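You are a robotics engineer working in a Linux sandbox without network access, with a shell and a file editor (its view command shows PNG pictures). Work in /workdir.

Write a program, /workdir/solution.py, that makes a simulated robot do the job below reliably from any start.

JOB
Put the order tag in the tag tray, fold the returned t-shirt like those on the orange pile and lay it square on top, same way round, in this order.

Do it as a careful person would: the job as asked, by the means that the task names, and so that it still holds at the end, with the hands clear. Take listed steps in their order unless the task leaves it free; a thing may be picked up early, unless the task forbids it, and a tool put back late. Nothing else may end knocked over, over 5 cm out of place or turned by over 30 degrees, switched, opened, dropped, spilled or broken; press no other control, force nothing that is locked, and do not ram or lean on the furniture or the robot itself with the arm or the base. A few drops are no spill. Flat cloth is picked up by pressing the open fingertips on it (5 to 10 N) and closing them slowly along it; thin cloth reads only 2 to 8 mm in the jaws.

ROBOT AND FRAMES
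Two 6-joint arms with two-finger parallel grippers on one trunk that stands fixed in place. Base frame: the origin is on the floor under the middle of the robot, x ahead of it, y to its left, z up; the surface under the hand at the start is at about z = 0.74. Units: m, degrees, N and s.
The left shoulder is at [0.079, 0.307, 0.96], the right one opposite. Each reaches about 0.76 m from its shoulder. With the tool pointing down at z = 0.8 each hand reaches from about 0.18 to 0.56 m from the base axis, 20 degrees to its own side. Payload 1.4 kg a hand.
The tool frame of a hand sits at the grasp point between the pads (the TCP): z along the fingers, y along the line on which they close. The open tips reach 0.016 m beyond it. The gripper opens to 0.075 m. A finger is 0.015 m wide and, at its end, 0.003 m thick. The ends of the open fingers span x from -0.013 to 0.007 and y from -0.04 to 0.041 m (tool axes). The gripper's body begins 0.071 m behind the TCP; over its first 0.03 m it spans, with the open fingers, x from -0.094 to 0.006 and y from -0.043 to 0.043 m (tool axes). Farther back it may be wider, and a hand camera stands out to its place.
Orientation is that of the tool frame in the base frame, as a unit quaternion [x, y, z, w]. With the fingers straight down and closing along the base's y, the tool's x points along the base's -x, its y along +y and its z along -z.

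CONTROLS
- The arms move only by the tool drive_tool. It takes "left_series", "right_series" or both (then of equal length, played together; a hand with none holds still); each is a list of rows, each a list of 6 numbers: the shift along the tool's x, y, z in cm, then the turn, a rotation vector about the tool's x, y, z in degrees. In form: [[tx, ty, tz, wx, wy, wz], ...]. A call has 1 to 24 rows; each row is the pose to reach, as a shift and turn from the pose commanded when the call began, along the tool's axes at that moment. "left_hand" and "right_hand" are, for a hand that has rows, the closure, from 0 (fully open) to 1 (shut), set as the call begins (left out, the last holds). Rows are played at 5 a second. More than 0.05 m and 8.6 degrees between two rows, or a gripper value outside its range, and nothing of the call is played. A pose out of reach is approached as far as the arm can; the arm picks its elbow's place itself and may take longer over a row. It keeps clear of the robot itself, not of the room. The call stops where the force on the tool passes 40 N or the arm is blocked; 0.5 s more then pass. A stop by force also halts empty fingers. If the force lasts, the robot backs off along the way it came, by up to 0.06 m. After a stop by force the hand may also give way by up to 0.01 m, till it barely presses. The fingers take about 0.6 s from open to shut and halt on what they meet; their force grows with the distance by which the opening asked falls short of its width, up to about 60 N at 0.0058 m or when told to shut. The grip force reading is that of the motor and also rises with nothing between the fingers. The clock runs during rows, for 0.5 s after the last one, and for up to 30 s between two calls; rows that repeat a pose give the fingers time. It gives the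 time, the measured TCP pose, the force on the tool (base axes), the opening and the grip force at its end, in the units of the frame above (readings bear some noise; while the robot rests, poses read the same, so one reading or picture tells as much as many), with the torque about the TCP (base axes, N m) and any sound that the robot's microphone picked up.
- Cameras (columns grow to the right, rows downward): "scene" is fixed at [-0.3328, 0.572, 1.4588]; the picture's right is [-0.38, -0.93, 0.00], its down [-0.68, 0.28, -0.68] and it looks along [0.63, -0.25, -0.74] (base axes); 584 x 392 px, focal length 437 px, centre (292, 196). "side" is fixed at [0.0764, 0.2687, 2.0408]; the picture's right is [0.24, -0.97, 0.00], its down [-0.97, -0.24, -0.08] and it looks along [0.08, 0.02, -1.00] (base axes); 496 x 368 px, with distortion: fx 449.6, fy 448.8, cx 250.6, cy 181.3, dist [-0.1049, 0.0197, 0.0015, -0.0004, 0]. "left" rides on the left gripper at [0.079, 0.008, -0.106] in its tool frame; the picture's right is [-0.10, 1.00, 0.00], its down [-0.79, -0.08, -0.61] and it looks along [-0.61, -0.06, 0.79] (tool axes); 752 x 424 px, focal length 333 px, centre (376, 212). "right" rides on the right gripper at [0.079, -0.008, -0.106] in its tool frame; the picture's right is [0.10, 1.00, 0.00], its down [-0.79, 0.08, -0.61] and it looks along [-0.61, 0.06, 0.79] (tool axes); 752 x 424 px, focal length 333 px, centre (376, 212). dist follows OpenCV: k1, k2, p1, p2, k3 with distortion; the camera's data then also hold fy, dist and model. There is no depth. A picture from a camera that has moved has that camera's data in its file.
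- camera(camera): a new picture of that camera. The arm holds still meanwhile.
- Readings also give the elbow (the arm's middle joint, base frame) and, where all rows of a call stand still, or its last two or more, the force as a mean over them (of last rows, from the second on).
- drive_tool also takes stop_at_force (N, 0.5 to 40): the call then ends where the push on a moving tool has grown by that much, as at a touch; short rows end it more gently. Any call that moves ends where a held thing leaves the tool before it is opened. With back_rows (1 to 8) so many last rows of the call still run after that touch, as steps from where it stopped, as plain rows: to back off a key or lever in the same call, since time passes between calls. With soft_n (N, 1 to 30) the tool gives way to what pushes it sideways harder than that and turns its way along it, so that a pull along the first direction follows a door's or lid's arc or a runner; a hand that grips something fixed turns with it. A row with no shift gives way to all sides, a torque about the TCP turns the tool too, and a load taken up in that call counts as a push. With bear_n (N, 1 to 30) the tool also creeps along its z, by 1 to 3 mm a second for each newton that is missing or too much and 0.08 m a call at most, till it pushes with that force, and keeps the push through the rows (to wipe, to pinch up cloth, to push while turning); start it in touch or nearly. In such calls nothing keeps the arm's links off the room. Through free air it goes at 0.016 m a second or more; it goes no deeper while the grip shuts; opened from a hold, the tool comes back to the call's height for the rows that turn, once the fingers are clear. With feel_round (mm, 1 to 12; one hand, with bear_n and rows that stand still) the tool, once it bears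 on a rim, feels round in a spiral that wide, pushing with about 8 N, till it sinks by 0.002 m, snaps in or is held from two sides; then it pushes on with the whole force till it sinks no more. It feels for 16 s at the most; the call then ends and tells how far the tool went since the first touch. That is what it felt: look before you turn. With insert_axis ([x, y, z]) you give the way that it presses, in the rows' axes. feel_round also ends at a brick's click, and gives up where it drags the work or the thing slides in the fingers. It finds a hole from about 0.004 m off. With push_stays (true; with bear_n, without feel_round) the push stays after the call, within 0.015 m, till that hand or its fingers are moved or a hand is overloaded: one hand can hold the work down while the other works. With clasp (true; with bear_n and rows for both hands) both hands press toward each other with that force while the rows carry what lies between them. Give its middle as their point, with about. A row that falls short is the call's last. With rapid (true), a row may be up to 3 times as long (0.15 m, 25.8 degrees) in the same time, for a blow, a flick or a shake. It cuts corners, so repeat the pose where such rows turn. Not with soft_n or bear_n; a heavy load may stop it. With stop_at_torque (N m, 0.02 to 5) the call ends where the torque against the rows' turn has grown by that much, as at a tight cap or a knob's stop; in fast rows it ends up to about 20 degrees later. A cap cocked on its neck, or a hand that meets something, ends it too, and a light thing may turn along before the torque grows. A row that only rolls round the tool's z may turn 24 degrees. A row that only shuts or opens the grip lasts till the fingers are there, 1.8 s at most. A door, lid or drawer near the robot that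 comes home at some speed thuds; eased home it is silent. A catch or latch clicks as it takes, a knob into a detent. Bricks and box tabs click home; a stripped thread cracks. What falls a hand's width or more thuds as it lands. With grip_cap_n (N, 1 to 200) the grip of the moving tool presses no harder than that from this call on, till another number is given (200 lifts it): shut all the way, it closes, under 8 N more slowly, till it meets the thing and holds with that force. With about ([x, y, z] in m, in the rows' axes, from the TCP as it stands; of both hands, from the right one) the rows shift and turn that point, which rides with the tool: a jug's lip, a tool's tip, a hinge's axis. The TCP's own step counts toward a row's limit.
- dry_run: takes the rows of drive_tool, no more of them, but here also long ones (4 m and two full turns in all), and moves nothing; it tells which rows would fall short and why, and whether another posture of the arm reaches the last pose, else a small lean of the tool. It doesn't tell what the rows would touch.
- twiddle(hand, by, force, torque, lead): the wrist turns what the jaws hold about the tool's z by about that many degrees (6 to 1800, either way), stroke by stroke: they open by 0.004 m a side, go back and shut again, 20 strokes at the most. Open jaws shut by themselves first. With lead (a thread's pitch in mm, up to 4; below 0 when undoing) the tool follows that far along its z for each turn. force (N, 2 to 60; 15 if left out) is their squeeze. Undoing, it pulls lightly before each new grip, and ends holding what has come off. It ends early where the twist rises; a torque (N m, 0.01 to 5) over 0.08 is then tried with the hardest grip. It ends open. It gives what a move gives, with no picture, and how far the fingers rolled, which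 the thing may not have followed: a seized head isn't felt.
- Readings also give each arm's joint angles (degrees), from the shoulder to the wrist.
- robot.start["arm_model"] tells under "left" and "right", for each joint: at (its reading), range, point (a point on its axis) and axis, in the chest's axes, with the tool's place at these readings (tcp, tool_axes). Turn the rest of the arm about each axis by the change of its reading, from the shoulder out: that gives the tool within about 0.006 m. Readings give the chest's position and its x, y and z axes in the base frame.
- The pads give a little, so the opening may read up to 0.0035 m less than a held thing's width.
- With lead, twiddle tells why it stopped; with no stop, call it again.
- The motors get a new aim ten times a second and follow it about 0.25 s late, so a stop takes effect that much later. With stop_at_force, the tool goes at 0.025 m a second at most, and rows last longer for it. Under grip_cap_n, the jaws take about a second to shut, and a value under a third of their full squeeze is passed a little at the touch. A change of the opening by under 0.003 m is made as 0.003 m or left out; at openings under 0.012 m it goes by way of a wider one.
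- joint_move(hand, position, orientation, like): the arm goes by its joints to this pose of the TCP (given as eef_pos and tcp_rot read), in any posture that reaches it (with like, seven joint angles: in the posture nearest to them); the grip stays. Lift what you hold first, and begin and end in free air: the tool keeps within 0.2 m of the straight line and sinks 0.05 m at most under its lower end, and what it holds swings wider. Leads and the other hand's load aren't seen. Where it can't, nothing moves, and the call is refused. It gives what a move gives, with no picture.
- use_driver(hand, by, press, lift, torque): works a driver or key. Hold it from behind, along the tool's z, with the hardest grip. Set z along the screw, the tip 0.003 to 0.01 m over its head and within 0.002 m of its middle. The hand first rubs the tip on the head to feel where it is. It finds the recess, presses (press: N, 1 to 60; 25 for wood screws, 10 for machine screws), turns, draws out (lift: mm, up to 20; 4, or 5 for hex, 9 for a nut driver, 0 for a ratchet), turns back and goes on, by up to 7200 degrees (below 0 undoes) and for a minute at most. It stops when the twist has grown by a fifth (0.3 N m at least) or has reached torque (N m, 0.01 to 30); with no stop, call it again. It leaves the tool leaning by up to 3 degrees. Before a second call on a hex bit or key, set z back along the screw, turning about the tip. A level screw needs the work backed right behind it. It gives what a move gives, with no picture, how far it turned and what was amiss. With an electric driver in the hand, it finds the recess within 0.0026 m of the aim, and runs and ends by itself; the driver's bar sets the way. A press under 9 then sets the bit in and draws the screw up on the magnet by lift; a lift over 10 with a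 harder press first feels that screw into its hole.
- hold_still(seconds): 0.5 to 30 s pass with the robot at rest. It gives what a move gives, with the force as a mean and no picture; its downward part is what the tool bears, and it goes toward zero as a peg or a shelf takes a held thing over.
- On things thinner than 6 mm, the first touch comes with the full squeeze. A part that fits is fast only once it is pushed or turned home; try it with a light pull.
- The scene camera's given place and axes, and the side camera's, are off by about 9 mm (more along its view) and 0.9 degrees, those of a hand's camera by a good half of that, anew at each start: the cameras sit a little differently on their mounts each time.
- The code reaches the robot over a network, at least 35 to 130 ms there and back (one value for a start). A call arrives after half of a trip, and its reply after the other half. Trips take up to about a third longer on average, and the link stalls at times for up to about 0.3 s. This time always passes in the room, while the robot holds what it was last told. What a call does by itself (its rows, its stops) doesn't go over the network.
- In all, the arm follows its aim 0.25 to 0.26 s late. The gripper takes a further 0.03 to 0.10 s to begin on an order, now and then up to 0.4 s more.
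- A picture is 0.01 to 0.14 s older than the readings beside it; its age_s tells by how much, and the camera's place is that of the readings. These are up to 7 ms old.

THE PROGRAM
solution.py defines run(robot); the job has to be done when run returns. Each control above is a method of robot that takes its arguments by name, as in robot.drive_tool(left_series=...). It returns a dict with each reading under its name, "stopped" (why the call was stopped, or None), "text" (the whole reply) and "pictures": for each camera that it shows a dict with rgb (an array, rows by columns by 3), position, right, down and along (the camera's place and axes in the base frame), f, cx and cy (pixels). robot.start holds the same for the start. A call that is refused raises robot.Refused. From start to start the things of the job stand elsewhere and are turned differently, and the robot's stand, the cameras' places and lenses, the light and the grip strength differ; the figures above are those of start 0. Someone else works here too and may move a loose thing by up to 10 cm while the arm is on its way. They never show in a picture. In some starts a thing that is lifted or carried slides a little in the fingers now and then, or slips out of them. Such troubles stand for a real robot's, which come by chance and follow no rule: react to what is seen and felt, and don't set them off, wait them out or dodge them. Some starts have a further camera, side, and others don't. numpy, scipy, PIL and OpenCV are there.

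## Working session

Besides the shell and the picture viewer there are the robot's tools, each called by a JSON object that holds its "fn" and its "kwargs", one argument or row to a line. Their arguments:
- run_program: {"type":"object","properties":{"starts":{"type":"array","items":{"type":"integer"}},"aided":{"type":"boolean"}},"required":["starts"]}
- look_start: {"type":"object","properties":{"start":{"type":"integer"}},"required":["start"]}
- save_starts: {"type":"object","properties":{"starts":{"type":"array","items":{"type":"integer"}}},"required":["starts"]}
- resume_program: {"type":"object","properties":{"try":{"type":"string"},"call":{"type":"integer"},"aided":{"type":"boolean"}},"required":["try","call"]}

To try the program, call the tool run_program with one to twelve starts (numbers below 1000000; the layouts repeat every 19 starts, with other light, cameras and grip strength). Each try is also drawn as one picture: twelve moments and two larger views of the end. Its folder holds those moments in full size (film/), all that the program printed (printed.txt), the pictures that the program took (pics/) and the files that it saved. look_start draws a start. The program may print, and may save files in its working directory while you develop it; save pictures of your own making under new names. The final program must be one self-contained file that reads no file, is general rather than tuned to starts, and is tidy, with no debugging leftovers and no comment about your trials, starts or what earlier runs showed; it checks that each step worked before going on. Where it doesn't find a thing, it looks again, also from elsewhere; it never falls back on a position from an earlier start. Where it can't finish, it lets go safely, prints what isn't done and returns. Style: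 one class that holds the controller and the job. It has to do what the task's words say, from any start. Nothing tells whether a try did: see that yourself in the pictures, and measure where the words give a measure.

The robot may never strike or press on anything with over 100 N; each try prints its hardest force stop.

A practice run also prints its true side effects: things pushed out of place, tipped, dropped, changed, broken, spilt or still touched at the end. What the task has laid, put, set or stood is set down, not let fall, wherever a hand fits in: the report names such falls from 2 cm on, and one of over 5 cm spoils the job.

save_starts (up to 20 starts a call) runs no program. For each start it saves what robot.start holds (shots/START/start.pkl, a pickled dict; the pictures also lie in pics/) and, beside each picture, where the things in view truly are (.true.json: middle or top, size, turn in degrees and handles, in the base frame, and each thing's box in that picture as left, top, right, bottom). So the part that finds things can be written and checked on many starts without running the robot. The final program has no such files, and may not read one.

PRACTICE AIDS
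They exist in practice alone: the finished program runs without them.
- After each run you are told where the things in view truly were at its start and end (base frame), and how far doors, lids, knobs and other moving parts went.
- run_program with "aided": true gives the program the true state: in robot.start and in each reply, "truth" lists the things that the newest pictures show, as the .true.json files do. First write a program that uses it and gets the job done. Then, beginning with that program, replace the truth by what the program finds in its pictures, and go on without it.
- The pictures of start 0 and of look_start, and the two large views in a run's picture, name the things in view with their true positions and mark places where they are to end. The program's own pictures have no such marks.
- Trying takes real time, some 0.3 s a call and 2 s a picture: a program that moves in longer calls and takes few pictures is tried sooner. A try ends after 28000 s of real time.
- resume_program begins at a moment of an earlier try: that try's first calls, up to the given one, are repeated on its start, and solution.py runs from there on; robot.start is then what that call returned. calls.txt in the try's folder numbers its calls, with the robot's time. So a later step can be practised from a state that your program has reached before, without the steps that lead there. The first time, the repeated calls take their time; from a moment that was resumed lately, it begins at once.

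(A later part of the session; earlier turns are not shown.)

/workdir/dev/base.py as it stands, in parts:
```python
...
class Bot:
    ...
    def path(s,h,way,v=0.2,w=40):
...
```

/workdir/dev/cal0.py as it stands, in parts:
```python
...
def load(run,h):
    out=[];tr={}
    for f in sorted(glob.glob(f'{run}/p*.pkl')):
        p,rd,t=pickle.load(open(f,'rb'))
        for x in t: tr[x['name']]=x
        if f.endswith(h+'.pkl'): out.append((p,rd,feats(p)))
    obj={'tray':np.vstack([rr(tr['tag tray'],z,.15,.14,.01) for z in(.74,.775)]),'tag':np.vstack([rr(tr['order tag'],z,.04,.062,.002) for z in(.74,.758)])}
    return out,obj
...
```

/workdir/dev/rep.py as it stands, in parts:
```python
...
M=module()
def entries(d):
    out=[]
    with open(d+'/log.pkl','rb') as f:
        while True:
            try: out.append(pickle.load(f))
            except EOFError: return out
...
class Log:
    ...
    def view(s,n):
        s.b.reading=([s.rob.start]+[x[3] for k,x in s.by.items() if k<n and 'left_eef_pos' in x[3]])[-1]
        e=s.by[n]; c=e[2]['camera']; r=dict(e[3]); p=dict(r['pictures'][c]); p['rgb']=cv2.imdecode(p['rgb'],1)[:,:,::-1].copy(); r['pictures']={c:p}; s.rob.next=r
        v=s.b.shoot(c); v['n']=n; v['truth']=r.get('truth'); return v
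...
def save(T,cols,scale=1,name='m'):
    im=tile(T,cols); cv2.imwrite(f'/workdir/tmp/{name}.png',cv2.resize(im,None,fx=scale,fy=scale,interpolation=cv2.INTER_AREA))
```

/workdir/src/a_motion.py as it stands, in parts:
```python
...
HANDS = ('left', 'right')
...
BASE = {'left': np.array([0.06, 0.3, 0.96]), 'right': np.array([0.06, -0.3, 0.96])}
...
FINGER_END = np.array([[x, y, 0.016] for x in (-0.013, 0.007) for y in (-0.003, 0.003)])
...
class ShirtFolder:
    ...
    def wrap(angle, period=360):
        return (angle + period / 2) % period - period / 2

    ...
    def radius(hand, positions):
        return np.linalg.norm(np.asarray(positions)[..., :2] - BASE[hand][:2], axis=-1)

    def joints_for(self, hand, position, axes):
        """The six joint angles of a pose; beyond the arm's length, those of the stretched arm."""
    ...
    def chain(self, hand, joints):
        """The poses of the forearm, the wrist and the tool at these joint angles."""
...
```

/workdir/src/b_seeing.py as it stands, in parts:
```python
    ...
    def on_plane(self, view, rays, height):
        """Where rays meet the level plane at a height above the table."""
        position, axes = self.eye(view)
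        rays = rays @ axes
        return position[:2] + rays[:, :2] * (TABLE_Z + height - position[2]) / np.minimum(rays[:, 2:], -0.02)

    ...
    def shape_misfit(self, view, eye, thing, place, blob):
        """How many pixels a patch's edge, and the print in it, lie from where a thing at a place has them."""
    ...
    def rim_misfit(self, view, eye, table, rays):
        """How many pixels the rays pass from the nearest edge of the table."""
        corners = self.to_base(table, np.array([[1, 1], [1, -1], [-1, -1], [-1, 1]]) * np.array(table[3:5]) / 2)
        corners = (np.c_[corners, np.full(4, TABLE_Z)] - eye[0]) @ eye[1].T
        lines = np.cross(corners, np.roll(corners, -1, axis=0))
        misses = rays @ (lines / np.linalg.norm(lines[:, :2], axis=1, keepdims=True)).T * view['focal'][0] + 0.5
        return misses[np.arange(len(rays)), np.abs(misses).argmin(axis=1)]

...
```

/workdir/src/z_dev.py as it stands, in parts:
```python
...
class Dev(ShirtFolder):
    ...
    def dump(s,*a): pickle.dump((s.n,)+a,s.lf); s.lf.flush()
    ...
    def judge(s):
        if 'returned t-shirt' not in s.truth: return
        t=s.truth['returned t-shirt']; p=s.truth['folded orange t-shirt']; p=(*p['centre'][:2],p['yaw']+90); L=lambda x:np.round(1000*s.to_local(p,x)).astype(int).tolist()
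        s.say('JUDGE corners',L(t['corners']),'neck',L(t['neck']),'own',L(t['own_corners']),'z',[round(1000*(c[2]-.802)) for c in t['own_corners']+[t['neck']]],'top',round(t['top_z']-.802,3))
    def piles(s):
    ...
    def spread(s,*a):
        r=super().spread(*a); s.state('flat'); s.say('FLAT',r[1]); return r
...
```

```bash
cd /workdir; cat > tmp/t70.py <<'E'
import sys,time; sys.path.insert(0,'/workdir/dev')
from rep import *
from scipy.spatial import cKDTree
from scipy.spatial.transform import Rotation as Ro
D=pickle.load(open('/workdir/tmp/surveys.pkl','rb')); b=Log('/workdir/runs/037_start61',0).b; HANDS=M.HANDS
NX=10
def eye(view,errors=None):
    errors=b.errors[view['camera']] if errors is None else errors
    turn=Ro.from_rotvec(errors[:3],degrees=True).as_matrix()
    if view['tool'] is None: return view['position']+errors[3:6],view['axes']@turn.T
    read,ra=view['tool']; h=view['camera']
    if 'q' not in view: view['q']=b.joints_for(h,read,ra)
    q=view['q']+errors[6:12]; x=errors[12:]
    r=b.radius(h,read)
    q=q+np.array([x[5]*view['q'][0]/45,x[6]*(r-.3)/.15,x[7]*(view['q'][2]-100)/30,x[8]*view['q'][3]/45,0,x[9]*view['q'][5]/45])
    p,a=b.chain(h,q)[2]
    T=b.turn(0,x[3])@b.turn(1,x[4]); p=M.BASE[h]+x[:3]+T@(p-M.BASE[h]); a=T@a
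    return p+a@(ra.T@(view['position']-read)+errors[3:6]),view['axes']@(a@turn@ra.T).T
b.eye=eye
def calibrate(S,w=1,extra=[0]*NX,fixed=1,scales=(10,6,4,3,2.5,2.5),truth=False,wp=1):
    N=12+NX; names=[*S['errors'],*S['places'],'table']; pl=dict(S['places']); tb=S['table'].copy()
    blocks=[*(np.zeros(N) for _ in S['errors']),*pl.values(),tb]
    sp=([[.5]*3+[.005]*3+[2.]*6+list(np.maximum(extra,1e-6)) if n in HANDS else [.9*fixed]*3+[.01*fixed]*3+[1.]*(6+NX) for n in S['errors']]+[[.04,.04,20]]*len(pl)+[[.04,.04,4,.06,.06]])
    index=dict(zip(names,np.split(np.arange(sum(map(len,blocks))),np.cumsum([len(x) for x in blocks]))))
    use=lambda c:np.array([i for i in range(N) if (i<12 or extra[i-12]>0) and (c in HANDS or i<6)])
    def full(c,v): e=np.zeros(N); u=use(c); e[u]=v[:len(u)]; return e
    terms=[]
    for v,r in S['rims']:
        c=v['camera']
        if len(r): terms.append((np.r_[index[c][use(c)],index['table']],lambda x,v=v,r=r,c=c:b.rim_misfit(v,eye(v,full(c,x)),x[-5:],r),.03*w))
    for t,v,bl in S['things']:
        c=v['camera']; terms.append((np.r_[index[c][use(c)],index[t]],lambda x,v=v,t=t,bl=bl,c=c:b.shape_misfit(v,eye(v,full(c,x)),t,x[-3:],bl),w*(.03*wp if t=='pile' else .08)))
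    start=np.concatenate(blocks); spread=np.concatenate(sp); values=start.copy()
    for n in S['errors']: values[index[n][:12]]=S['errors'][n]
    for scale in scales:
        normal,slope=np.diag(spread**-2.),(values-start)/spread**2; cost=0
        for ind,f,wt in terms:
            res=f(values[ind]); nud=np.diag(1e-3*spread[ind]); J=np.stack([(f(values[ind]+n)-res)/n.sum() for n in nud],1); J[np.abs(J*spread[ind]).max(1)>1000]=0
            ws=wt/(1+(res/scale)**2)**2; normal[np.ix_(ind,ind)]+=J.T@(ws[:,None]*J); slope[ind]+=J.T@(ws*res); cost+=(wt/w*res**2/(1+(res/scale)**2)).sum()
        values-=np.linalg.solve(normal,slope)
    b.errors={n:values[index[n]] for n in S['errors']}
    return {t:values[index[t]] for t in pl},values[index['table']],cost
def shift(p,q):
    tr=cKDTree(q); s=np.zeros(2); nb=tr.query(q,min(9,len(q)))[1]; c=q[nb]-q[nb].mean(1,keepdims=True); nrm=np.linalg.svd(c,full_matrices=False)[2][:,1]
    for lim in(.03,.02,.012,.008):
        d,i=tr.query(p+s); r=((p+s-q[i])*nrm[i]).sum(1); ok=(d<lim)&(d-np.abs(r)<.002)
        if ok.sum()<25: return None
        n=nrm[i][ok]; s=s-np.linalg.solve(n.T@n+.03*ok.sum()*np.eye(2),n.T@r[ok])
    return s
def judge(S):
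    far,near=[],[]
    for H,t in S['held']:
        P=[(v['camera'],b.on_plane(v,r,.005),c) for v,r,c in H if v['camera'] in HANDS]
        for i,(c,p,cl) in enumerate(P):
            for c2,q,cl2 in P[:i]:
                if cl2: continue
                s=shift(p[::3],q)
                if s is not None: (near if cl else far).append(np.linalg.norm(s))
    return [1000*np.sqrt(np.mean(np.square(x))) if x else np.nan for x in(far,near)]
def run(keys,verbose=False,**k):
    R=[]
    for d in keys:
        S=D[d]; pl,tb,cost=calibrate(S,**k); T=S['truth']
        R.append([b.wrap(tb[2],45),1000*np.linalg.norm(pl['tray'][:2]-T['tag tray']['centre'][:2]),1000*np.linalg.norm(pl['pile'][:2]-T['folded orange t-shirt']['centre'][:2]),cost,*judge(S)])
        if verbose: print(d,np.round(R[-1],1),*[np.round(b.errors[h][12:]*np.r_[[1000]*3,[1]*7],1) for h in HANDS])
    R=np.array(R); print(k,'rms',np.sqrt(np.nanmean(R**2,0)).round(1),'max',np.nanmax(np.abs(R),0).round(1),flush=True)
KEYS=[k for k in D if D[k]['held'] and k[:3] in('036','037')]
if __name__=='__main__':
    for a in sys.argv[1:]: run(KEYS,**eval('dict(%s)'%a))
E
cd dev; export OMP_NUM_THREADS=1; (time python ../tmp/t70.py "verbose=True" "w=.3" "w=.1" "w=.03" > ../tmp/o1.txt) & (python ../tmp/t70.py "verbose=True,extra=[.01,.01,.01,1,1,0,0,0,0,0]" "extra=[0,0,0,0,0,1,1,1,1,1],verbose=True" > ../tmp/o2.txt); wait; cat ../tmp/o1.txt ../tmp/o2.txt | sed 's/  */ /g; s/\[ /[/g; s/\[0\. 0\. 0\. 0\. 0\. 0\. 0\. 0\. 0\. 0\.\]//g'
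```

```text
036_start39 [2.4 25.6 13.7 353. 8.3 9.3]  
036_start41 [-0.6 4.6 21.1 330.8 9.2 9.8]  
036_start42 [-3. 27.6 40.3 315.1 9.1 14.3]  
036_start44 [-0.1 11. 5.6 306.8 4. 18. ]  
036_start46 [0.5 8.3 13.6 327.7 4.6 6.6]  
036_start48 [-1.7 15.9 26.3 331.9 7.8 9.5]  
036_start49 [-1.6 13.2 32.5 292.6 4. 10.5]  
036_start51 [0.9 10.6 9.7 227.5 7.2 11.5]  
036_start53 [0.6 13. 11.4 337.4 6.5 11.5]  
036_start56 [-1.5 11.8 30.2 313.3 7. 18.8]  
037_start59 [-1.2 8. 23.4 276.4 4. 6.4]  
037_start60 [-0.9 4.9 24.6 311.1 6.3 7.4]  
037_start61 [-3.3 30.3 42.8 327.7 14.2 13.8]  
037_start62 [0.1 8.5 20.2 274.5 4.3 5.4]  
037_start64 [-1.5 4.8 22.8 260.8 12.1 13. ]  
037_start66 [-0. 7. 7.6 254.5 7.4 11.3]  
037_start68 [-1.7 11.9 28.3 317.6 5.4 12. ]  
037_start70 [1. 11.5 11. 228.6 6.7 9.7]  
037_start75 [-1.3 10.3 27.8 275.8 4.2 10.3]  
{} rms [1.6 14.5 24.1 300.2 7.5 11.5] max [3.3 30.3 42.8 353. 14.2 18.8]
{'w': 0.3} rms [1.4 13.1 23. 316.8 7.1 12.1] max [3.1 28.1 41. 376.5 13.6 21.5]
{'w': 0.1} rms [1.3 12.1 22.6 348.5 6.6 12.8] max [2.9 25.7 40.9 440.2 12.9 21.8]
{'w': 0.03} rms [1.1 10.4 21.1 411. 6.9 15.5] max [2.3 21.2 34.9 537.2 14.3 32.1]
036_start39 [0.6 4.9 11.3 327. 7.9 9.8] [9. 0.4 -3.4 -0.2 -0.6 0. 0. 0. 0. 0. ] [-15.6 -3.6 1.5 0.1 -0.4 0. 0. 0. 0. 0. ]
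036_start41 [-0.1 3.6 17.7 287.3 4.8 7.6] [-3.1 0.1 -3.5 -0.2 -1.2 0. 0. 0. 0. 0. ] [-0.4 -12.9 5.7 0.1 -0.7 0. 0. 0. 0. 0. ]
036_start42 [-0.2 9.8 8.7 231.7 7.6 13.5] [-15.8 6. -1.3 -0. -0. 0. 0. 0. 0. 0. ] [7.8 -1.8 -0.6 0.2 -1.8 0. 0. 0. 0. 0. ]
036_start44 [-0.1 12.8 9.3 264.8 4.7 20.6] [1.1 -2.1 2.1 0.7 -0.2 0. 0. 0. 0. 0. ] [-4.5 -0.4 3.9 0.2 -0.8 0. 0. 0. 0. 0. ]
036_start46 [0.3 6.3 7.2 275.6 2.6 5.2] [1.4 3.8 -3.9 -0.2 -0.9 0. 0. 0. 0. 0. ] [-5. -8.7 1.9 0. -0.7 0. 0. 0. 0. 0. ]
036_start48 [-0.2 6. 15.5 280.3 6.2 7. ] [-8.5 -1.5 -3.6 -0.1 -0.5 0. 0. 0. 0. 0. ] [3.8 -5.8 -2. -0.2 -1. 0. 0. 0. 0. 0. ]
036_start49 [-0.6 3.1 18.7 257.7 3. 6.5] [-11.7 1.6 -0.8 0.3 -0.4 0. 0. 0. 0. 0. ] [3.9 -5.3 -2.8 0.1 0.1 0. 0. 0. 0. 0. ]
036_start51 [0.1 5.5 9.6 184.5 2.4 11.4] [2.2 5.4 -5.1 0. -0.7 0. 0. 0. 0. 0. ] [-8.1 -7.6 1.4 0. -0.1 0. 0. 0. 0. 0. ]
036_start53 [0. 9. 17.9 288.2 6.3 10.8] [6.1 3.5 -14.5 -0.5 -0.6 0. 0. 0. 0. 0. ] [-6.9 0.1 -2.9 0. -1.1 0. 0. 0. 0. 0. ]
036_start56 [0.1 9.8 17.2 245.1 3.7 7.9] [-3.7 5.6 -6.8 -0.1 -0.9 0. 0. 0. 0. 0. ] [4.9 -11.7 9. 0. -0.9 0. 0. 0. 0. 0. ]
037_start59 [0.2 8.1 8.2 227.8 2.7 4. ] [-8.5 7.8 -4.3 -0.1 -0.5 0. 0. 0. 0. 0. ] [2.9 -0.6 0.4 0.1 -1. 0. 0. 0. 0. 0. ]
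037_start60 [-0.2 3.6 19.8 271.9 3.5 6.7] [-3.9 -0.5 -3.4 0. -1.2 0. 0. 0. 0. 0. ] [-0.8 -11.5 3.6 0.1 -0.7 0. 0. 0. 0. 0. ]
037_start61 [-0.5 9.9 10.2 250.2 12.2 13.5] [-16.5 9.4 -3.9 0. -0. 0. 0. 0. 0. 0. ] [7.1 -0.8 4.2 0.3 -1.9 0. 0. 0. 0. 0. ]
037_start62 [0. 10.2 12.2 225.5 2.2 5.7] [0.8 8.1 -2.1 -0. -1.2 0. 0. 0. 0. 0. ] [-1.8 -4.2 -2.3 0.2 -1.1 0. 0. 0. 0. 0. ]
037_start64 [-0.5 4.3 13.1 234.8 11.1 13.8] [3.6 -1.1 -3.9 0. -0.5 0. 0. 0. 0. 0. ] [9.2 -0.8 -8.2 0.2 -0.9 0. 0. 0. 0. 0. ]
037_start66 [0.3 12. 4. 216.3 3.6 12.6] [-3.5 9.4 -1.1 -0.1 -0.8 0. 0. 0. 0. 0. ] [0.3 -2.6 -3.2 0. -0.4 0. 0. 0. 0. 0. ]
037_start68 [-0.5 5.2 20.2 280.2 3.8 11.9] [-14.3 -1.1 -2.7 0.3 -0.5 0. 0. 0. 0. 0. ] [1.1 -6.9 -3.5 0.2 0. 0. 0. 0. 0. 0. ]
037_start70 [0.3 10.2 3.8 178.7 2.4 7.4] [4.8 8.7 -6.8 -0. -0.8 0. 0. 0. 0. 0. ] [-5.2 -4.4 -1.8 0. -0.2 0. 0. 0. 0. 0. ]
037_start75 [0.3 11.8 7.2 223.1 2.6 5.1] [-8.2 9.4 -5.2 -0.2 -0.8 0. 0. 0. 0. 0. ] [3.2 -1.7 1.2 -0.1 -0.8 0. 0. 0. 0. 0. ]
{'extra': [0.01, 0.01, 0.01, 1, 1, 0, 0, 0, 0, 0]} rms [0.3 8.3 13.2 252.6 5.7 10.4] max [0.6 12.8 20.2 327. 12.2 20.6]
036_start39 [2.5 24.8 8.4 328.3 9.2 10. ] [0. 0. 0. 0. 0. 0.2 0.7 0.5 1. 0.2] [0. 0. 0. 0. 0. 0.4 0.6 0.5 0.4 -0.1]
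036_start41 [-0.7 5.9 27.6 301.5 9. 9.8] [0. 0. 0. 0. 0. 0.5 0.2 -0.1 -0. -0.2] [0. 0. 0. 0. 0. 0.4 0.3 -0.1 -0.1 -0.3]
036_start42 [-3.3 28.7 45.9 299. 8.8 16.1] [0. 0. 0. 0. 0. 0.2 0.1 0. -0.1 -0.1] [0. 0. 0. 0. 0. 0.3 0.4 0. 0.2 -0.6]
036_start44 [0.3 14.2 3.1 299.7 6.3 17.5] [0. 0. 0. 0. 0. 0.2 0.3 0.1 -0.2 -0.4] [0. 0. 0. 0. 0. 0. 0.4 0.3 0.5 -0.4]
036_start46 [0.5 9.8 14.8 289.4 4.5 6.7] [0. 0. 0. 0. 0. 0.3 0.6 0.3 0.6 -0.3] [0. 0. 0. 0. 0. 0.4 0.2 -0. -0. -0.3]
036_start48 [-1.9 14.7 30.8 297.2 7.1 8.7] [0. 0. 0. 0. 0. 0.4 0.5 0.3 0.5 -0.1] [0. 0. 0. 0. 0. 0.4 0.3 0. 0.1 -0.1]
036_start49 [-1.3 8.6 26.9 282.2 3.6 11.6] [0. 0. 0. 0. 0. 0.4 0.3 0.1 0. -0.1] [0. 0. 0. 0. 0. -0.1 0.2 -0. 0.2 -0.2]
036_start51 [0.8 9.7 11.9 214.3 6.1 13.7] [0. 0. 0. 0. 0. 0.2 0.3 0.1 0.1 0.2] [0. 0. 0. 0. 0. 0.3 0.1 -0.2 -0.4 -0. ]
036_start53 [0.3 12.1 16.2 300.1 6.2 9.8] [0. 0. 0. 0. 0. 0.2 0.2 0.4 0.8 -0.4] [0. 0. 0. 0. 0. 0.3 0.9 0.5 0.9 -0.4]
036_start56 [-1.6 9.3 36.5 289.3 6.3 10.1] [0. 0. 0. 0. 0. 0.3 0.2 -0.1 0. 0.2] [0. 0. 0. 0. 0. 0.5 0.2 -0.3 -0.5 -0.3]
037_start59 [-1.3 6.5 26.8 251. 4.4 6.3] [0. 0. 0. 0. 0. 0.3 0.4 0.2 0.3 -0.2] [0. 0. 0. 0. 0. 0.4 0.4 0.1 0.1 -0.2]
037_start60 [-0.7 4.2 26. 292.8 6. 8.7] [0. 0. 0. 0. 0. 0.5 0.3 0. -0. -0.2] [0. 0. 0. 0. 0. 0.2 0.3 0. 0.2 -0.3]
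037_start61 [-3.6 31.6 48.8 307.1 14. 13.5] [0. 0. 0. 0. 0. 0.2 0. 0. -0. -0.2] [0. 0. 0. 0. 0. 0.3 0.5 -0. 0.1 -0.6]
037_start62 [-0.2 10.2 25.1 259.9 3.9 6.5] [0. 0. 0. 0. 0. 0.2 0.3 0. 0.1 -0.2] [0. 0. 0. 0. 0. 0.4 0.4 0. 0.3 -0.2]
037_start64 [-1.9 3.1 29.2 240.9 12.3 12.6] [0. 0. 0. 0. 0. 0.1 0. 0. 0. -0.4] [0. 0. 0. 0. 0. 0.6 0.5 0.2 0.6 -0.4]
037_start66 [0.1 3.8 12. 228.8 6.9 12.7] [0. 0. 0. 0. 0. 0.4 0.5 0. 0.2 0.1] [0. 0. 0. 0. 0. 0.4 0.1 -0.2 -0.2 0. ]
037_start68 [-1.2 7.4 22.4 301.8 5.2 11.3] [0. 0. 0. 0. 0. 0.4 0.5 0.2 0.2 -0.2] [0. 0. 0. 0. 0. -0.1 0.3 0.1 0.2 -0.1]
037_start70 [1. 10.9 12.6 211.3 5.8 10.6] [0. 0. 0. 0. 0. 0.2 0.4 0.1 0.3 0.1] [0. 0. 0. 0. 0. 0.3 0. -0.3 -0.5 -0.1]
037_start75 [-1.3 7.1 31.6 256.2 4.2 6.8] [0. 0. 0. 0. 0. 0.4 0.4 0.1 0.3 0. ] [0. 0. 0. 0. 0. 0.3 0.2 -0.1 0. -0.2]
{'extra': [0, 0, 0, 0, 0, 1, 1, 1, 1, 1]} rms [1.6 14.1 26.8 278.3 7.3 11.1] max [3.6 31.6 48.8 328.3 14. 17.5]
real	2m11.932s
user	2m11.028s
sys	0m0.110s
```

```bash
cd /workdir; cat > tmp/t71.py <<'E'
import sys; sys.path.insert(0,'/workdir/dev')
from rep import *
D=pickle.load(open('/workdir/tmp/surveys.pkl','rb'))
for k,S in D.items():
    E=entries('/workdir/runs/'+k); C=[]
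    for e in E:
        if e[1]=='drive_tool' and 'bear_n' in e[2] and e[2].get('grip_cap_n')==60:
            for h in M.HANDS:
                if h+'_series' in e[2] and 0.0015<e[3][h+'_grip_width']<0.0042:
                    from scipy.spatial.transform import Rotation as Ro
                    C.append((h,np.array(e[3][h+'_eef_pos']),Ro.from_quat(e[3][h+'_tcp_rot']).as_matrix(),e[3][h+'_wrist_force'][2]))
    S['contacts']=C
pickle.dump(D,open('/workdir/tmp/surveys.pkl','wb'))
E
python - <<'E'
s=open('/workdir/tmp/t70.py').read()
s=s.replace("NX=10","NX=18")
a=s.index("    q=view['q']+errors"); z=s.index("    return p+a@(ra.T")
s=s[:a]+"    p,a=tool(h,view['q'],errors)\n"+s[z:]
s=s.replace("def eye(","""def tool(h,q0,errors):
    x=errors[12:]; q=q0+errors[6:12]
    q=q+np.array([x[5]*q0[0]/45,x[6]*q0[1]/30,x[7]*(q0[2]-100)/30,x[8]*q0[3]/45,0,x[9]*q0[5]/45])
    axes=b.turn(2,q[0]); sh=M.BASE[h]+(0.02+x[10])*axes[:,0]+x[11]*axes[:,1]; axes=axes@b.turn(0,x[14])@b.turn(1,q[1])
    fo=sh+(0.264+x[12])*axes[:,2],axes@b.turn(0,x[15])@b.turn(1,q[2]-90)
    wr=fo[0]+fo[1]@[0.245+x[13],0,.06],fo[1]@b.turn(2,x[16])@b.turn(0,x[17])@b.turn(1,q[3]-90)
    a=wr[1]@b.turn(0,q[4])@b.turn(2,q[5])@M.TOOL_DOWN; p=wr[0]-.074*wr[1][:,2]-a@M.WRIST
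    T=b.turn(0,x[3])@b.turn(1,x[4]); return M.BASE[h]+x[:3]+T@(p-M.BASE[h]),T@a
def heights(S):
    Z={h:[] for h in HANDS}
    for h,p,a,f in S['contacts']:
        p,a=tool(h,b.joints_for(h,p,a),b.errors[h]); z=(p+M.FINGER_END@a.T)[:,2].min()-.74
        if z<.04: Z[h].append(1000*z)
    return [np.median(Z[h]) if Z[h] else np.nan for h in HANDS]+[np.mean([np.median(np.abs(np.array(z)-np.median(z))) for z in Z.values() if z])]
def eye(""",1)
s=s.replace("*judge(S)])","*judge(S),*heights(S)])").replace("np.r_[[1000]*3,[1]*7],1)","np.r_[[1000]*3,[1]*7,[1000]*4,[1]*4],1)[np.array(k.get('extra',[0]*NX))>0]")
s=s.replace("    N=12+NX;","    extra=list(extra)+[0]*(NX-len(extra)); N=12+NX;").replace("np.array(k.get('extra',[0]*NX))>0","np.nonzero(k.get('extra',[0]))[0]")
s=s.replace("'max',","'z',np.nanmean(R[:,6:8]).round(1),np.nanstd(R[:,6:8]).round(1),'max',")
open('/workdir/tmp/t70.py','w').write(s)
E
cd dev; export OMP_NUM_THREADS=1; python ../tmp/t71.py; (python ../tmp/t70.py "verbose=True" "verbose=True,extra=[.01,.01,.01,1,1]" "extra=[.01,.01,.01]" "extra=[.01,.01,.01,1,1],w=.3" "extra=[.01,.01,.003,1,1]" > ../tmp/o1.txt) & (python ../tmp/t70.py "extra=[.01,.01,.01,1,1,0,0,0,0,0,.003,.003,.003,.003]" "extra=[.01,.01,.01,1,1,0,0,0,0,0,0,0,0,0,.5,.5,.5,.5]" "extra=[.01,.01,.01,1,1,.5,.5,.5,.5,.5]"  "extra=[.01,.01,.01,1,1],wp=.2" > ../tmp/o2.txt); wait; cat ../tmp/o1.txt ../tmp/o2.txt | sed 's/  */ /g; s/\[ /[/g'
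```

```text
036_start39 [2.4 25.6 13.7 353. 8.3 9.3 4.6 3.9 0.6] [] []
036_start41 [-0.6 4.6 21.1 330.8 9.2 9.8 -3.3 -4. 1.7] [] []
036_start42 [-3. 27.6 40.3 315.1 9.1 14.3 -2.3 -3.1 1.2] [] []
036_start44 [-0.1 11. 5.6 306.8 4. 18. 5.3 1.2 0.9] [] []
036_start46 [0.5 8.3 13.6 327.7 4.6 6.6 -4.1 -3.5 1.8] [] []
036_start48 [-1.7 15.9 26.3 331.9 7.8 9.5 -4.3 -11.3 2.2] [] []
036_start49 [-1.6 13.2 32.5 292.6 4. 10.5 -1.4 -1.7 1.1] [] []
036_start51 [0.9 10.6 9.7 227.5 7.2 11.5 -3.8 -1.8 0.8] [] []
036_start53 [0.6 13. 11.4 337.4 6.5 11.5 3. -3.7 1.3] [] []
036_start56 [-1.5 11.8 30.2 313.3 7. 18.8 -6.1 -7.6 1.7] [] []
037_start59 [-1.2 8. 23.4 276.4 4. 6.4 -2.7 -3.8 1.5] [] []
037_start60 [-0.9 4.9 24.6 311.1 6.3 7.4 -2.8 -0.2 1.7] [] []
037_start61 [-3.3 30.3 42.8 327.7 14.2 13.8 -3.2 -2.5 1. ] [] []
037_start62 [0.1 8.5 20.2 274.5 4.3 5.4 -5.5 -3.6 1.5] [] []
037_start64 [-1.5 4.8 22.8 260.8 12.1 13. 0.9 -1.1 1.3] [] []
037_start66 [-0. 7. 7.6 254.5 7.4 11.3 -2.8 -6.8 1.2] [] []
037_start68 [-1.7 11.9 28.3 317.6 5.4 12. -0.9 0.3 1.1] [] []
037_start70 [1. 11.5 11. 228.6 6.7 9.7 -0.8 -3.1 1.2] [] []
037_start75 [-1.3 10.3 27.8 275.8 4.2 10.3 -6. -4.1 2.6] [] []
{} rms [1.6 14.5 24.1 300.2 7.5 11.5 3.7 4.4 1.5] z -2.4 3.3 max [3.3 30.3 42.8 353. 14.2 18.8 6.1 11.3 2.6]
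036_start39 [0.6 4.9 11.3 327. 7.9 9.8 4.7 5.6 0.4] [9. 0.4 -3.4 -0.2 -0.6] [-15.6 -3.6 1.5 0.1 -0.4]
036_start41 [-0.1 3.6 17.7 287.3 4.8 7.6 -2.6 3.2 0.6] [-3.1 0.1 -3.5 -0.2 -1.2] [-0.4 -12.9 5.7 0.1 -0.7]
036_start42 [-0.2 9.8 8.7 231.7 7.6 13.5 0.1 -0.1 0.6] [-15.8 6. -1.3 -0. -0. ] [7.8 -1.8 -0.6 0.2 -1.8]
036_start44 [-0.1 12.8 9.3 264.8 4.7 20.6 9.5 3.7 0.3] [1.1 -2.1 2.1 0.7 -0.2] [-4.5 -0.4 3.9 0.2 -0.8]
036_start46 [0.3 6.3 7.2 275.6 2.6 5.2 -2.1 -0.4 0.8] [1.4 3.8 -3.9 -0.2 -0.9] [-5. -8.7 1.9 0. -0.7]
036_start48 [-0.2 6. 15.5 280.3 6.2 7. -5.6 -5.4 0.4] [-8.5 -1.5 -3.6 -0.1 -0.5] [3.8 -5.8 -2. -0.2 -1. ]
036_start49 [-0.6 3.1 18.7 257.7 3. 6.5 0.4 -1.5 0.5] [-11.7 1.6 -0.8 0.3 -0.4] [3.9 -5.3 -2.8 0.1 0.1]
036_start51 [0.1 5.5 9.6 184.5 2.4 11.4 -2.5 0.9 0.4] [2.2 5.4 -5.1 0. -0.7] [-8.1 -7.6 1.4 0. -0.1]
036_start53 [0. 9. 17.9 288.2 6.3 10.8 -5.4 -1.4 0.8] [6.1 3.5 -14.5 -0.5 -0.6] [-6.9 0.1 -2.9 0. -1.1]
036_start56 [0.1 9.8 17.2 245.1 3.7 7.9 -3.2 5.6 1.2] [-3.7 5.6 -6.8 -0.1 -0.9] [4.9 -11.7 9. 0. -0.9]
037_start59 [0.2 8.1 8.2 227.8 2.7 4. -3.7 -0. 0.8] [-8.5 7.8 -4.3 -0.1 -0.5] [2.9 -0.6 0.4 0.1 -1. ]
037_start60 [-0.2 3.6 19.8 271.9 3.5 6.7 -1. 5. 0.2] [-3.9 -0.5 -3.4 0. -1.2] [-0.8 -11.5 3.6 0.1 -0.7]
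037_start61 [-0.5 9.9 10.2 250.2 12.2 13.5 -3.5 4.5 0.9] [-16.5 9.4 -3.9 0. -0. ] [7.1 -0.8 4.2 0.3 -1.9]
037_start62 [0. 10.2 12.2 225.5 2.2 5.7 -1.5 0.2 0.7] [0.8 8.1 -2.1 -0. -1.2] [-1.8 -4.2 -2.3 0.2 -1.1]
037_start64 [-0.5 4.3 13.1 234.8 11.1 13.8 -2.7 -4.3 0.7] [3.6 -1.1 -3.9 0. -0.5] [9.2 -0.8 -8.2 0.2 -0.9]
037_start66 [0.3 12. 4. 216.3 3.6 12.6 -0.8 -4.5 0.8] [-3.5 9.4 -1.1 -0.1 -0.8] [0.3 -2.6 -3.2 0. -0.4]
037_start68 [-0.5 5.2 20.2 280.2 3.8 11.9 0.8 -0.9 0.9] [-14.3 -1.1 -2.7 0.3 -0.5] [1.1 -6.9 -3.5 0.2 0. ]
037_start70 [0.3 10.2 3.8 178.7 2.4 7.4 -4.5 -2.6 0.8] [4.8 8.7 -6.8 -0. -0.8] [-5.2 -4.4 -1.8 0. -0.2]
037_start75 [0.3 11.8 7.2 223.1 2.6 5.1 -3.3 1.2 0.8] [-8.2 9.4 -5.2 -0.2 -0.8] [3.2 -1.7 1.2 -0.1 -0.8]
{'extra': [0.01, 0.01, 0.01, 1, 1]} rms [0.3 8.3 13.2 252.6 5.7 10.4 3.8 3.4 0.7] z -0.5 3.5 max [0.6 12.8 20.2 327. 12.2 20.6 9.5 5.6 1.2]
{'extra': [0.01, 0.01, 0.01]} rms [0.3 8.4 14.4 280.1 6.1 11.4 3.2 4.1 1.2] z -0.2 3.7 max [0.7 14.2 22.3 344.7 13.3 22.4 6.5 8. 1.8]
{'extra': [0.01, 0.01, 0.01, 1, 1], 'w': 0.3} rms [0.4 7.6 13.1 265.1 5.6 11.1 3.6 3.3 0.7] z 0.9 3.3 max [0.7 12.3 20.1 339.3 12.2 20.8 9.5 6.1 1. ]
{'extra': [0.01, 0.01, 0.003, 1, 1]} rms [0.3 8.3 12.9 254.3 5.6 10.5 3. 2.2 0.7] z 0.0 2.7 max [0.6 12.6 20.2 326.6 12.2 20.6 9.4 4.8 1. ]
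{'extra': [0.01, 0.01, 0.01, 1, 1, 0, 0, 0, 0, 0, 0.003, 0.003, 0.003, 0.003]} rms [0.3 9.7 13.9 236.4 5.7 9.9 3.2 3.7 0.8] z 0.4 3.4 max [0.7 14.2 22.1 296.2 12. 18.1 10.5 8.6 1.1]
{'extra': [0.01, 0.01, 0.01, 1, 1, 0, 0, 0, 0, 0, 0, 0, 0, 0, 0.5, 0.5, 0.5, 0.5]} rms [0.3 8.5 13.2 245.1 5.6 11.1 3.8 3. 0.8] z 0.2 3.4 max [0.6 13.4 21.2 319.1 11.8 20.8 10. 5.5 1.2]
{'extra': [0.01, 0.01, 0.01, 1, 1, 0.5, 0.5, 0.5, 0.5, 0.5]} rms [0.3 8.9 15. 235.7 5.6 10.8 3.3 4.2 0.8] z 0.6 3.7 max [0.6 13.5 24.2 304. 11.9 22.2 10.7 8.4 1.2]
{'extra': [0.01, 0.01, 0.01, 1, 1], 'wp': 0.2} rms [0.3 8.3 13.1 207.5 5.7 10.6 3.7 3.1 0.8] z -0.6 3.3 max [0.6 13.2 20. 296.1 12.3 22. 9.3 5.3 1.2]
```

```bash
cd /workdir; cat > tmp/t72.py <<'E'
import sys; sys.path.insert(0,'/workdir/tmp')
from t70 import *
T=[]
for d in sys.argv[1:]:
    S=D[d]; calibrate(S,extra=[.01,.01,.003,1,1]); print(d,[np.round(b.errors[h][:12]*np.r_[1,1,1,1000,1000,1000,[1]*6],1) for h in HANDS])
    for H,t in S['held'][:3]:
        im=np.zeros((420,420,3),'u1'); c=np.mean(np.array(t['own_corners'])[:,:2],0); px=lambda p:(int(210-(p[1]-c[1])/.0014),int(210-(p[0]-c[0])/.0014))
        for i,(v,r,cl) in enumerate(H):
            col={'left':(255,120+100*(i%2),0),'right':(0,100*(i%2),255),'scene':(90,90,90),'side':(0,140,0)}[v['camera']]
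            if cl: col=(255,0,255) if v['camera']=='left' else (0,255,255)
            for p in b.on_plane(v,r,.005): cv2.circle(im,px(p),0,col)
            if v['camera']=='left': print('   ',v['n'],cl,np.round(v.get('q',0)))
        for p in t['own_corners']: cv2.circle(im,px(p),3,(255,255,255))
        cv2.putText(im,d,(3,12),0,.4,(255,255,255)); T.append(im)
save(T,4)
E
cd dev; OMP_NUM_THREADS=1 python ../tmp/t72.py 037_start61 037_start64 036_start39 036_start44
```

```text
037_start61 [array([ 0.5, -0.4, -0.1, -2.3,  3.5,  1.2,  0.1,  0.6, -1.5, -3.6, -1.3,  0.7]), array([ 0.2, -0.8,  0.1,  6.1, -3.1, -4.8, -0.1,  2.4, -0.2,  1.9, -1.6, -1.4])]
    233 False [-47. -10. 100.  82.   1.  -1.]
    235 False [-23.   3.  87.  84.   1.  -0.]
    246 True [-36.  44.  84.  59.  -1.  38.]
    266 False [-47. -10. 100.  82.   0.  -1.]
    268 False [-23.   3.  86.  84.   1.  -0.]
    279 True [-16.  63.  51.  38. -18. -29.]
    338 False [-48. -10. 101.  82.   1.  -1.]
    340 False [-23.   4.  86.  84.   1.  -0.]
    351 True [-14.  45.  83.  60.   0.  11.]
037_start64 [array([-0.2, -0.3,  0. ,  0.3,  1.8, -4.3, -0.9,  1. , -0.3,  2.6,  0.9, -0.9]), array([-0.2, -0.3,  0.1, -0.9, -2.6,  2.1,  0.4,  1.4, -0.4,  2.6, -0.9,  0. ])]
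    396 False [-39.  -3.  92.  83.  -1.   1.]
    398 False [-15.  -2.  92.  83.  -1.   1.]
    409 True [ -1.  18. 127.  35.  -2.  13.]
    429 False [-39.  -1.  91.  83.  -1.   1.]
    431 False [-15.  -1.  91.  83.  -1.   1.]
    442 True [-28.  24. 117.  38.  -4.  52.]
    494 False [-39.  -3.  93.  83.  -1.   1.]
    496 False [-15.  -1.  92.  83.  -1.   1.]
    507 True [  6.  68.  44.  31. -11. -12.]
036_start39 [array([-0.5,  0.5,  0.1,  6.5, -3.2,  3.5,  0.6,  0.5, -0.6,  2.4, -0.4,  0.3]), array([-0. , -0.5, -0.2, -1. ,  4.6,  1.4,  0.7,  1.2, -2.4, -0.2, -0.7,  2. ])]
    385 False [-65.  -1.  91.  83.   1.   0.]
    387 False [-41.  28.  56.  80.   1.  -0.]
036_start44 [array([-0.1, -0. ,  0.1, -1.7, -5.7,  1.7,  0.8,  0.1, -3.1,  1. , -0.9,  1. ]), array([-0.4, -0.8, -0.1, -4.8,  2.2,  2.2, -0.5,  1.7, -1.6, -0.4,  1.6,  1.4])]
    331 False [-63.   4.  88.  83.   1.  -1.]
    333 False [-42.  26.  59.  81.   1.  -1.]
    344 True [-45.  62.  50.  61.   9.  43.]
    362 False [-63.   4.  88.  83.   1.  -1.]
    364 False [-42.  26.  59.  81.   1.  -1.]
```

View /workdir/tmp/m.png

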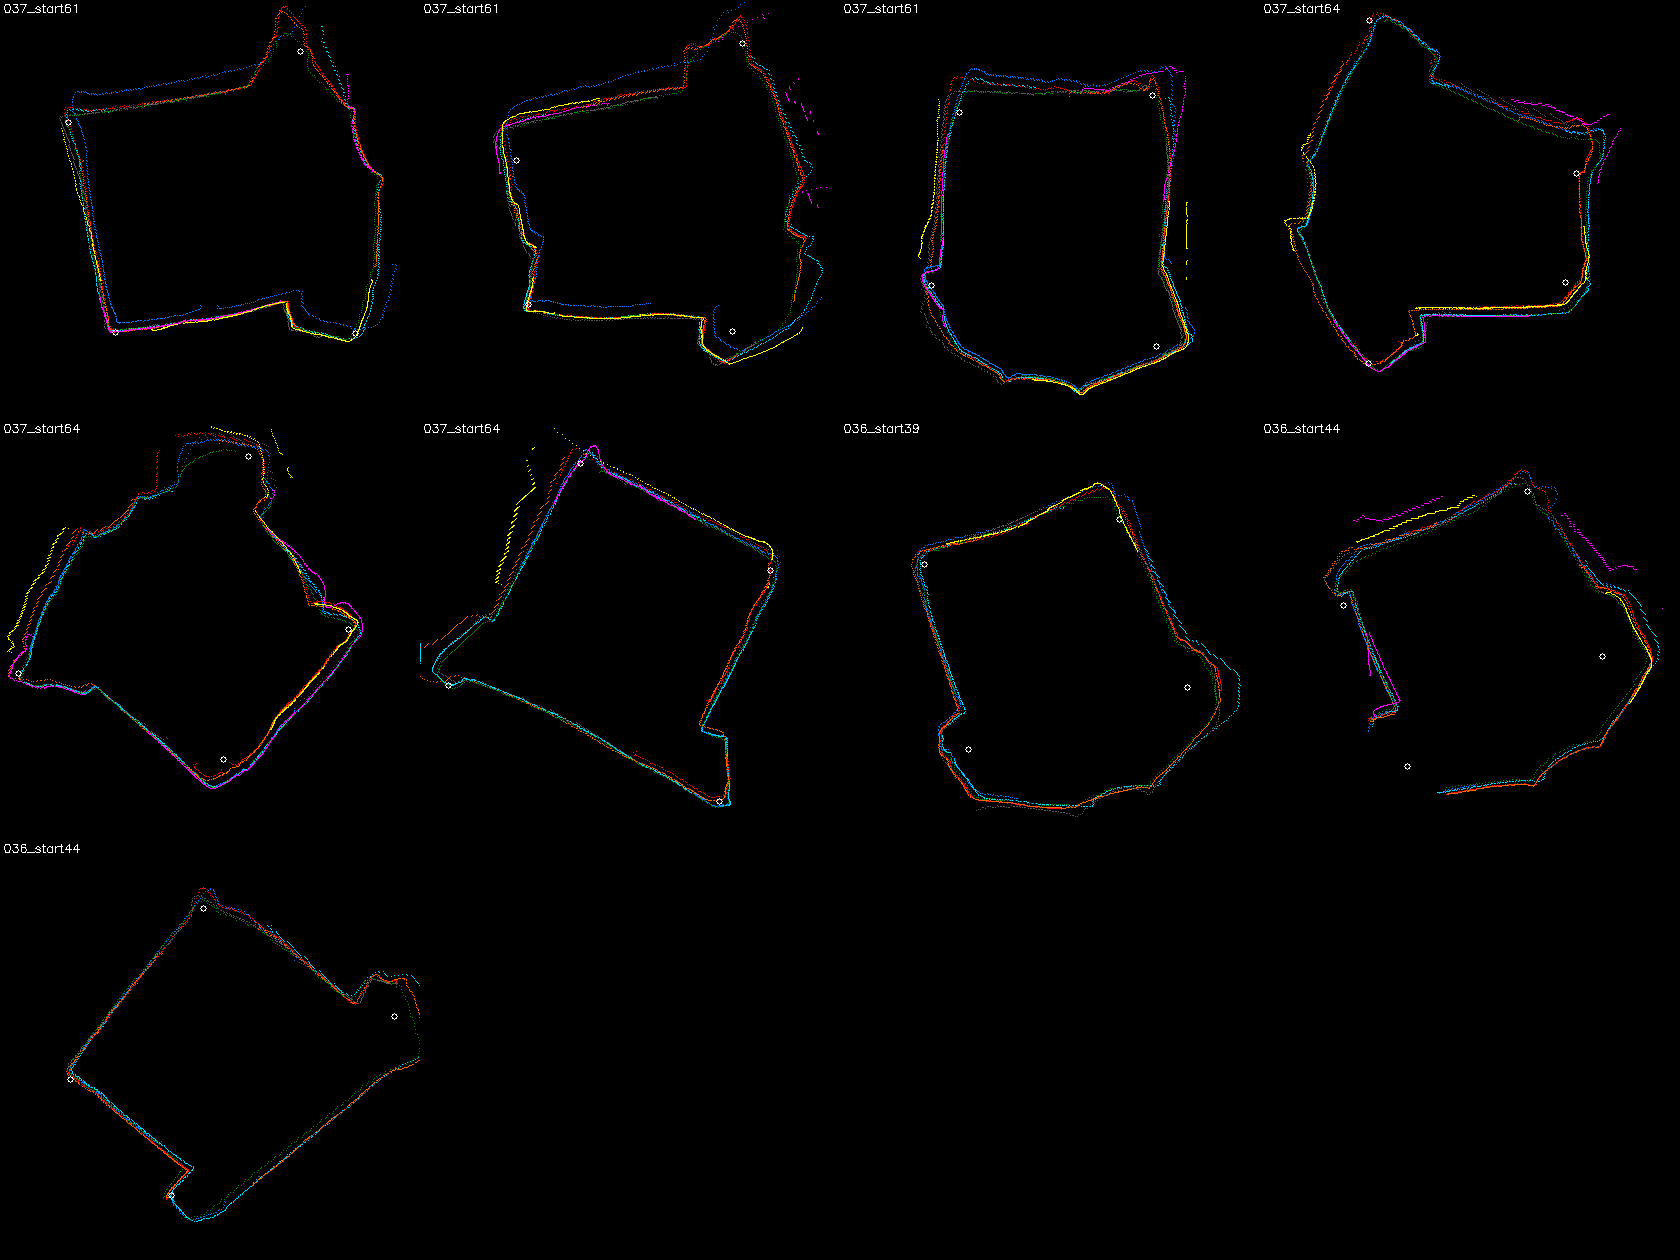

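```bash
cd /workdir; cat > tmp/t73.py <<'E'
import sys; sys.path.insert(0,'/workdir/dev')
from rep import *
L=Log('/workdir/runs/037_start61',0)
for n in (233,235,266,268,338,340):
    for k in (n-1,n,n+1):
        e=L.by[k]; r=e[3]; print(k,e[1],len(e[2].get('left_series',[])),round(r['time_s'],2),r.get('left_joint angles'),r.get('left_eef_pos'),[p.get('age_s') for p in r.get('pictures',{}).values()],[np.round(p['position'],4) for p in r.get('pictures',{}).values()])
    print()
E
cd dev; OMP_NUM_THREADS=1 python ../tmp/t73.py; cat ../runs/037_start61/pics/233_left.json; sed -n 286,314p ../src/a_motion.py
```

```text
232 drive_tool 11 315.5 [47.4, -10.3, 0.0, 100.4, 82.1, 90.6, -0.9] [0.202, 0.1491, 1.0355] [] []
        if 'left_eef_pos' in reply:
            self.reading = reply
        return reply

    def rows_through(self, ways, speed):
        """Poses, a fifth of a second apart, that lead the hands through their waypoints together."""
        now = {hand: self.aimed(hand) for hand in ways}
        rows = {hand: [now[hand]] for hand in ways}
        stride, swing = speed / 5, 8.2 * max(1.0, speed / 0.24)

        def steps(first, second, slack):
            return int(np.ceil(max(1e-6, *(max(np.linalg.norm(second[hand][0] - first[hand][0]) / (slack * stride),
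                                               self.angle_between(first[hand][1], second[hand][1]) / swing)
                                           for hand in ways))))

        for waypoints in zip(*ways.values()):
            if any(pose is None for pose in waypoints):
                raise RuntimeError('a place is out of reach')
            goal = dict(zip(ways, waypoints))
            count = steps(now, goal, 1.0)
            for step in range(1, count + 1):
                last = {hand: rows[hand][-1] for hand in ways}
                poses = {hand: self.between(now[hand], goal[hand], step / count) for hand in ways}
                if step < count:
                    poses = {hand: self.lean(hand, *pose) or pose for hand, pose in poses.items()}
                parts = steps(last, poses, 1.001)
                for hand in ways:
                    rows[hand] += [self.between(last[hand], poses[hand], (part + 1) / parts) for part in range(parts)]
            now = goalTraceback (most recent call last):
  File "/workdir/dev/../tmp/t73.py", line 6, in <module>
    e=L.by[k]; r=e[3]; print(k,e[1],len(e[2].get('left_series',[])),round(r['time_s'],2),r.get('left_joint angles'),r.get('left_eef_pos'),[p.get('age_s') for p in r.get('pictures',{}).values()],[np.round(p['position'],4) for p in r.get('pictures',{}).values()])
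                                                                          ~^^^^^^^^^^
KeyError: 'time_s'
cat: ../runs/037_start61/pics/233_left.json: No such file or directory
```

```bash
cd /workdir; cat > tmp/t73.py <<'E'
import sys; sys.path.insert(0,'/workdir/dev')
from rep import *
L=Log('/workdir/runs/037_start61',0)
for n in (233,235,266,268,338,340):
    for k in (n-1,n):
        e=L.by[k]; r=e[3]; print(k,e[1],len(e[2].get('left_series',[])),r.get('time_s'),r.get('left_joint angles'),r.get('left_eef_pos'),r.get('left_tcp_rot'),[{a:x for a,x in p.items() if a not in('rgb','f','cx','cy','right','down')} for p in r.get('pictures',{}).values()])
        if e[1]!='camera': print('    cmd',e[4]['left'][0],np.round(e[2]['left_series'][-3:],1).tolist())
    v=L.view(n); t,a=v['tool']; print('   mount',1000*a.T@(v['position']-t),a.T@v['axes'][2])
    print()
print(L.by[233][3].keys())
E
cd dev; OMP_NUM_THREADS=1 python ../tmp/t73.py
```

```text
232 drive_tool 11 315.5 [47.4, -10.3, 0.0, 100.4, 82.1, 90.6, -0.9] [0.202, 0.1491, 1.0355] [0.409, 0.91, -0.022, 0.065] []
    cmd [0.204 0.149 1.037] [[24.4, -0.7, -34.0, 4.1, 16.0, 46.2], [28.3, 2.0, -36.5, 4.2, 18.8, 53.0], [28.3, 2.0, -36.5, 4.2, 18.8, 53.0]]
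233 camera 0 None None None None [{'position': array([0.145, 0.224, 1.13 ]), 'along': array([ 0.436, -0.565, -0.701]), 'age_s': 0.125}]
   mount [  80.256    8.13  -106.13 ] [-0.61  -0.059  0.79 ]

234 drive_tool 5 317.2 [23.4, 3.2, 0.0, 86.9, 83.5, 91.1, -0.5] [0.3025, 0.1992, 1.0394] [0.206, 0.977, -0.001, 0.056] []
    cmd [0.302 0.199 1.039] [[-2.6, 7.7, 0.2, -2.3, 1.8, -17.9], [-2.9, 10.7, 0.4, -2.9, 2.4, -23.8], [-2.9, 10.7, 0.4, -2.9, 2.4, -23.8]]
235 camera 0 None None None None [{'position': array([0.222, 0.242, 1.136]), 'along': array([ 0.615, -0.32 , -0.72 ]), 'age_s': 0.099}]
   mount [  79.503    8.698 -105.912] [-0.609 -0.061  0.791]

265 drive_tool 11 367.7 [46.8, -10.1, 0.0, 100.2, 82.3, 90.5, -1.3] [0.2033, 0.151, 1.0355] [0.406, 0.911, -0.022, 0.063] []
    cmd [0.204 0.149 1.037] [[24.3, -0.4, -34.0, 4.0, 16.2, 46.1], [28.1, 2.4, -36.5, 4.1, 19.0, 52.9], [28.1, 2.4, -36.5, 4.1, 19.0, 52.9]]
266 camera 0 None None None None [{'position': array([0.147, 0.225, 1.13 ]), 'along': array([ 0.435, -0.561, -0.704]), 'age_s': 0.101}]
   mount [  79.677    8.707 -106.329] [-0.608 -0.06   0.791]

267 drive_tool 5 369.4 [23.4, 3.4, 0.0, 86.2, 84.4, 91.0, -0.6] [0.3016, 0.1994, 1.0419] [0.206, 0.977, -0.001, 0.053] []
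    cmd [0.302 0.199 1.039] [[-2.7, 7.7, 0.2, -2.3, 1.8, -17.8], [-2.9, 10.7, 0.4, -3.0, 2.4, -23.8], [-2.9, 10.7, 0.4, -3.0, 2.4, -23.8]]
268 camera 0 None None None None [{'position': array([0.221, 0.242, 1.139]), 'along': array([ 0.612, -0.32 , -0.724]), 'age_s': 0.118}]
   mount [  80.292    8.81  -105.87 ] [-0.61  -0.061  0.79 ]

337 drive_tool 11 478.2 [47.7, -10.2, 0.0, 100.7, 81.6, 90.9, -0.7] [0.2023, 0.1483, 1.0337] [0.409, 0.91, -0.02, 0.066] []
    cmd [0.204 0.149 1.037] [[21.7, -9.1, -38.7, 9.8, 22.1, 37.9], [26.0, -7.2, -42.2, 10.4, 25.7, 43.8], [26.0, -7.2, -42.2, 10.4, 25.7, 43.8]]
338 camera 0 None None None None [{'position': array([0.145, 0.223, 1.128]), 'along': array([ 0.439, -0.564, -0.7  ]), 'age_s': 0.124}]
   mount [  79.902    8.318 -106.369] [-0.611 -0.059  0.79 ]

339 drive_tool 5 479.9 [23.3, 3.7, 0.0, 86.1, 84.3, 91.2, -0.5] [0.3031, 0.1997, 1.0409] [0.205, 0.977, 0.0, 0.053] []
    cmd [0.302 0.199 1.039] [[-2.6, 7.7, 0.2, -2.2, 1.8, -17.9], [-2.9, 10.7, 0.4, -2.9, 2.4, -23.8], [-2.9, 10.7, 0.4, -2.9, 2.4, -23.8]]
340 camera 0 None None None None [{'position': array([0.223, 0.242, 1.139]), 'along': array([ 0.612, -0.316, -0.725]), 'age_s': 0.102}]
   mount [  80.038    8.415 -106.309] [-0.609 -0.06   0.791]

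dict_keys(['stopped', 'taken', 'truth', 'pictures'])
```

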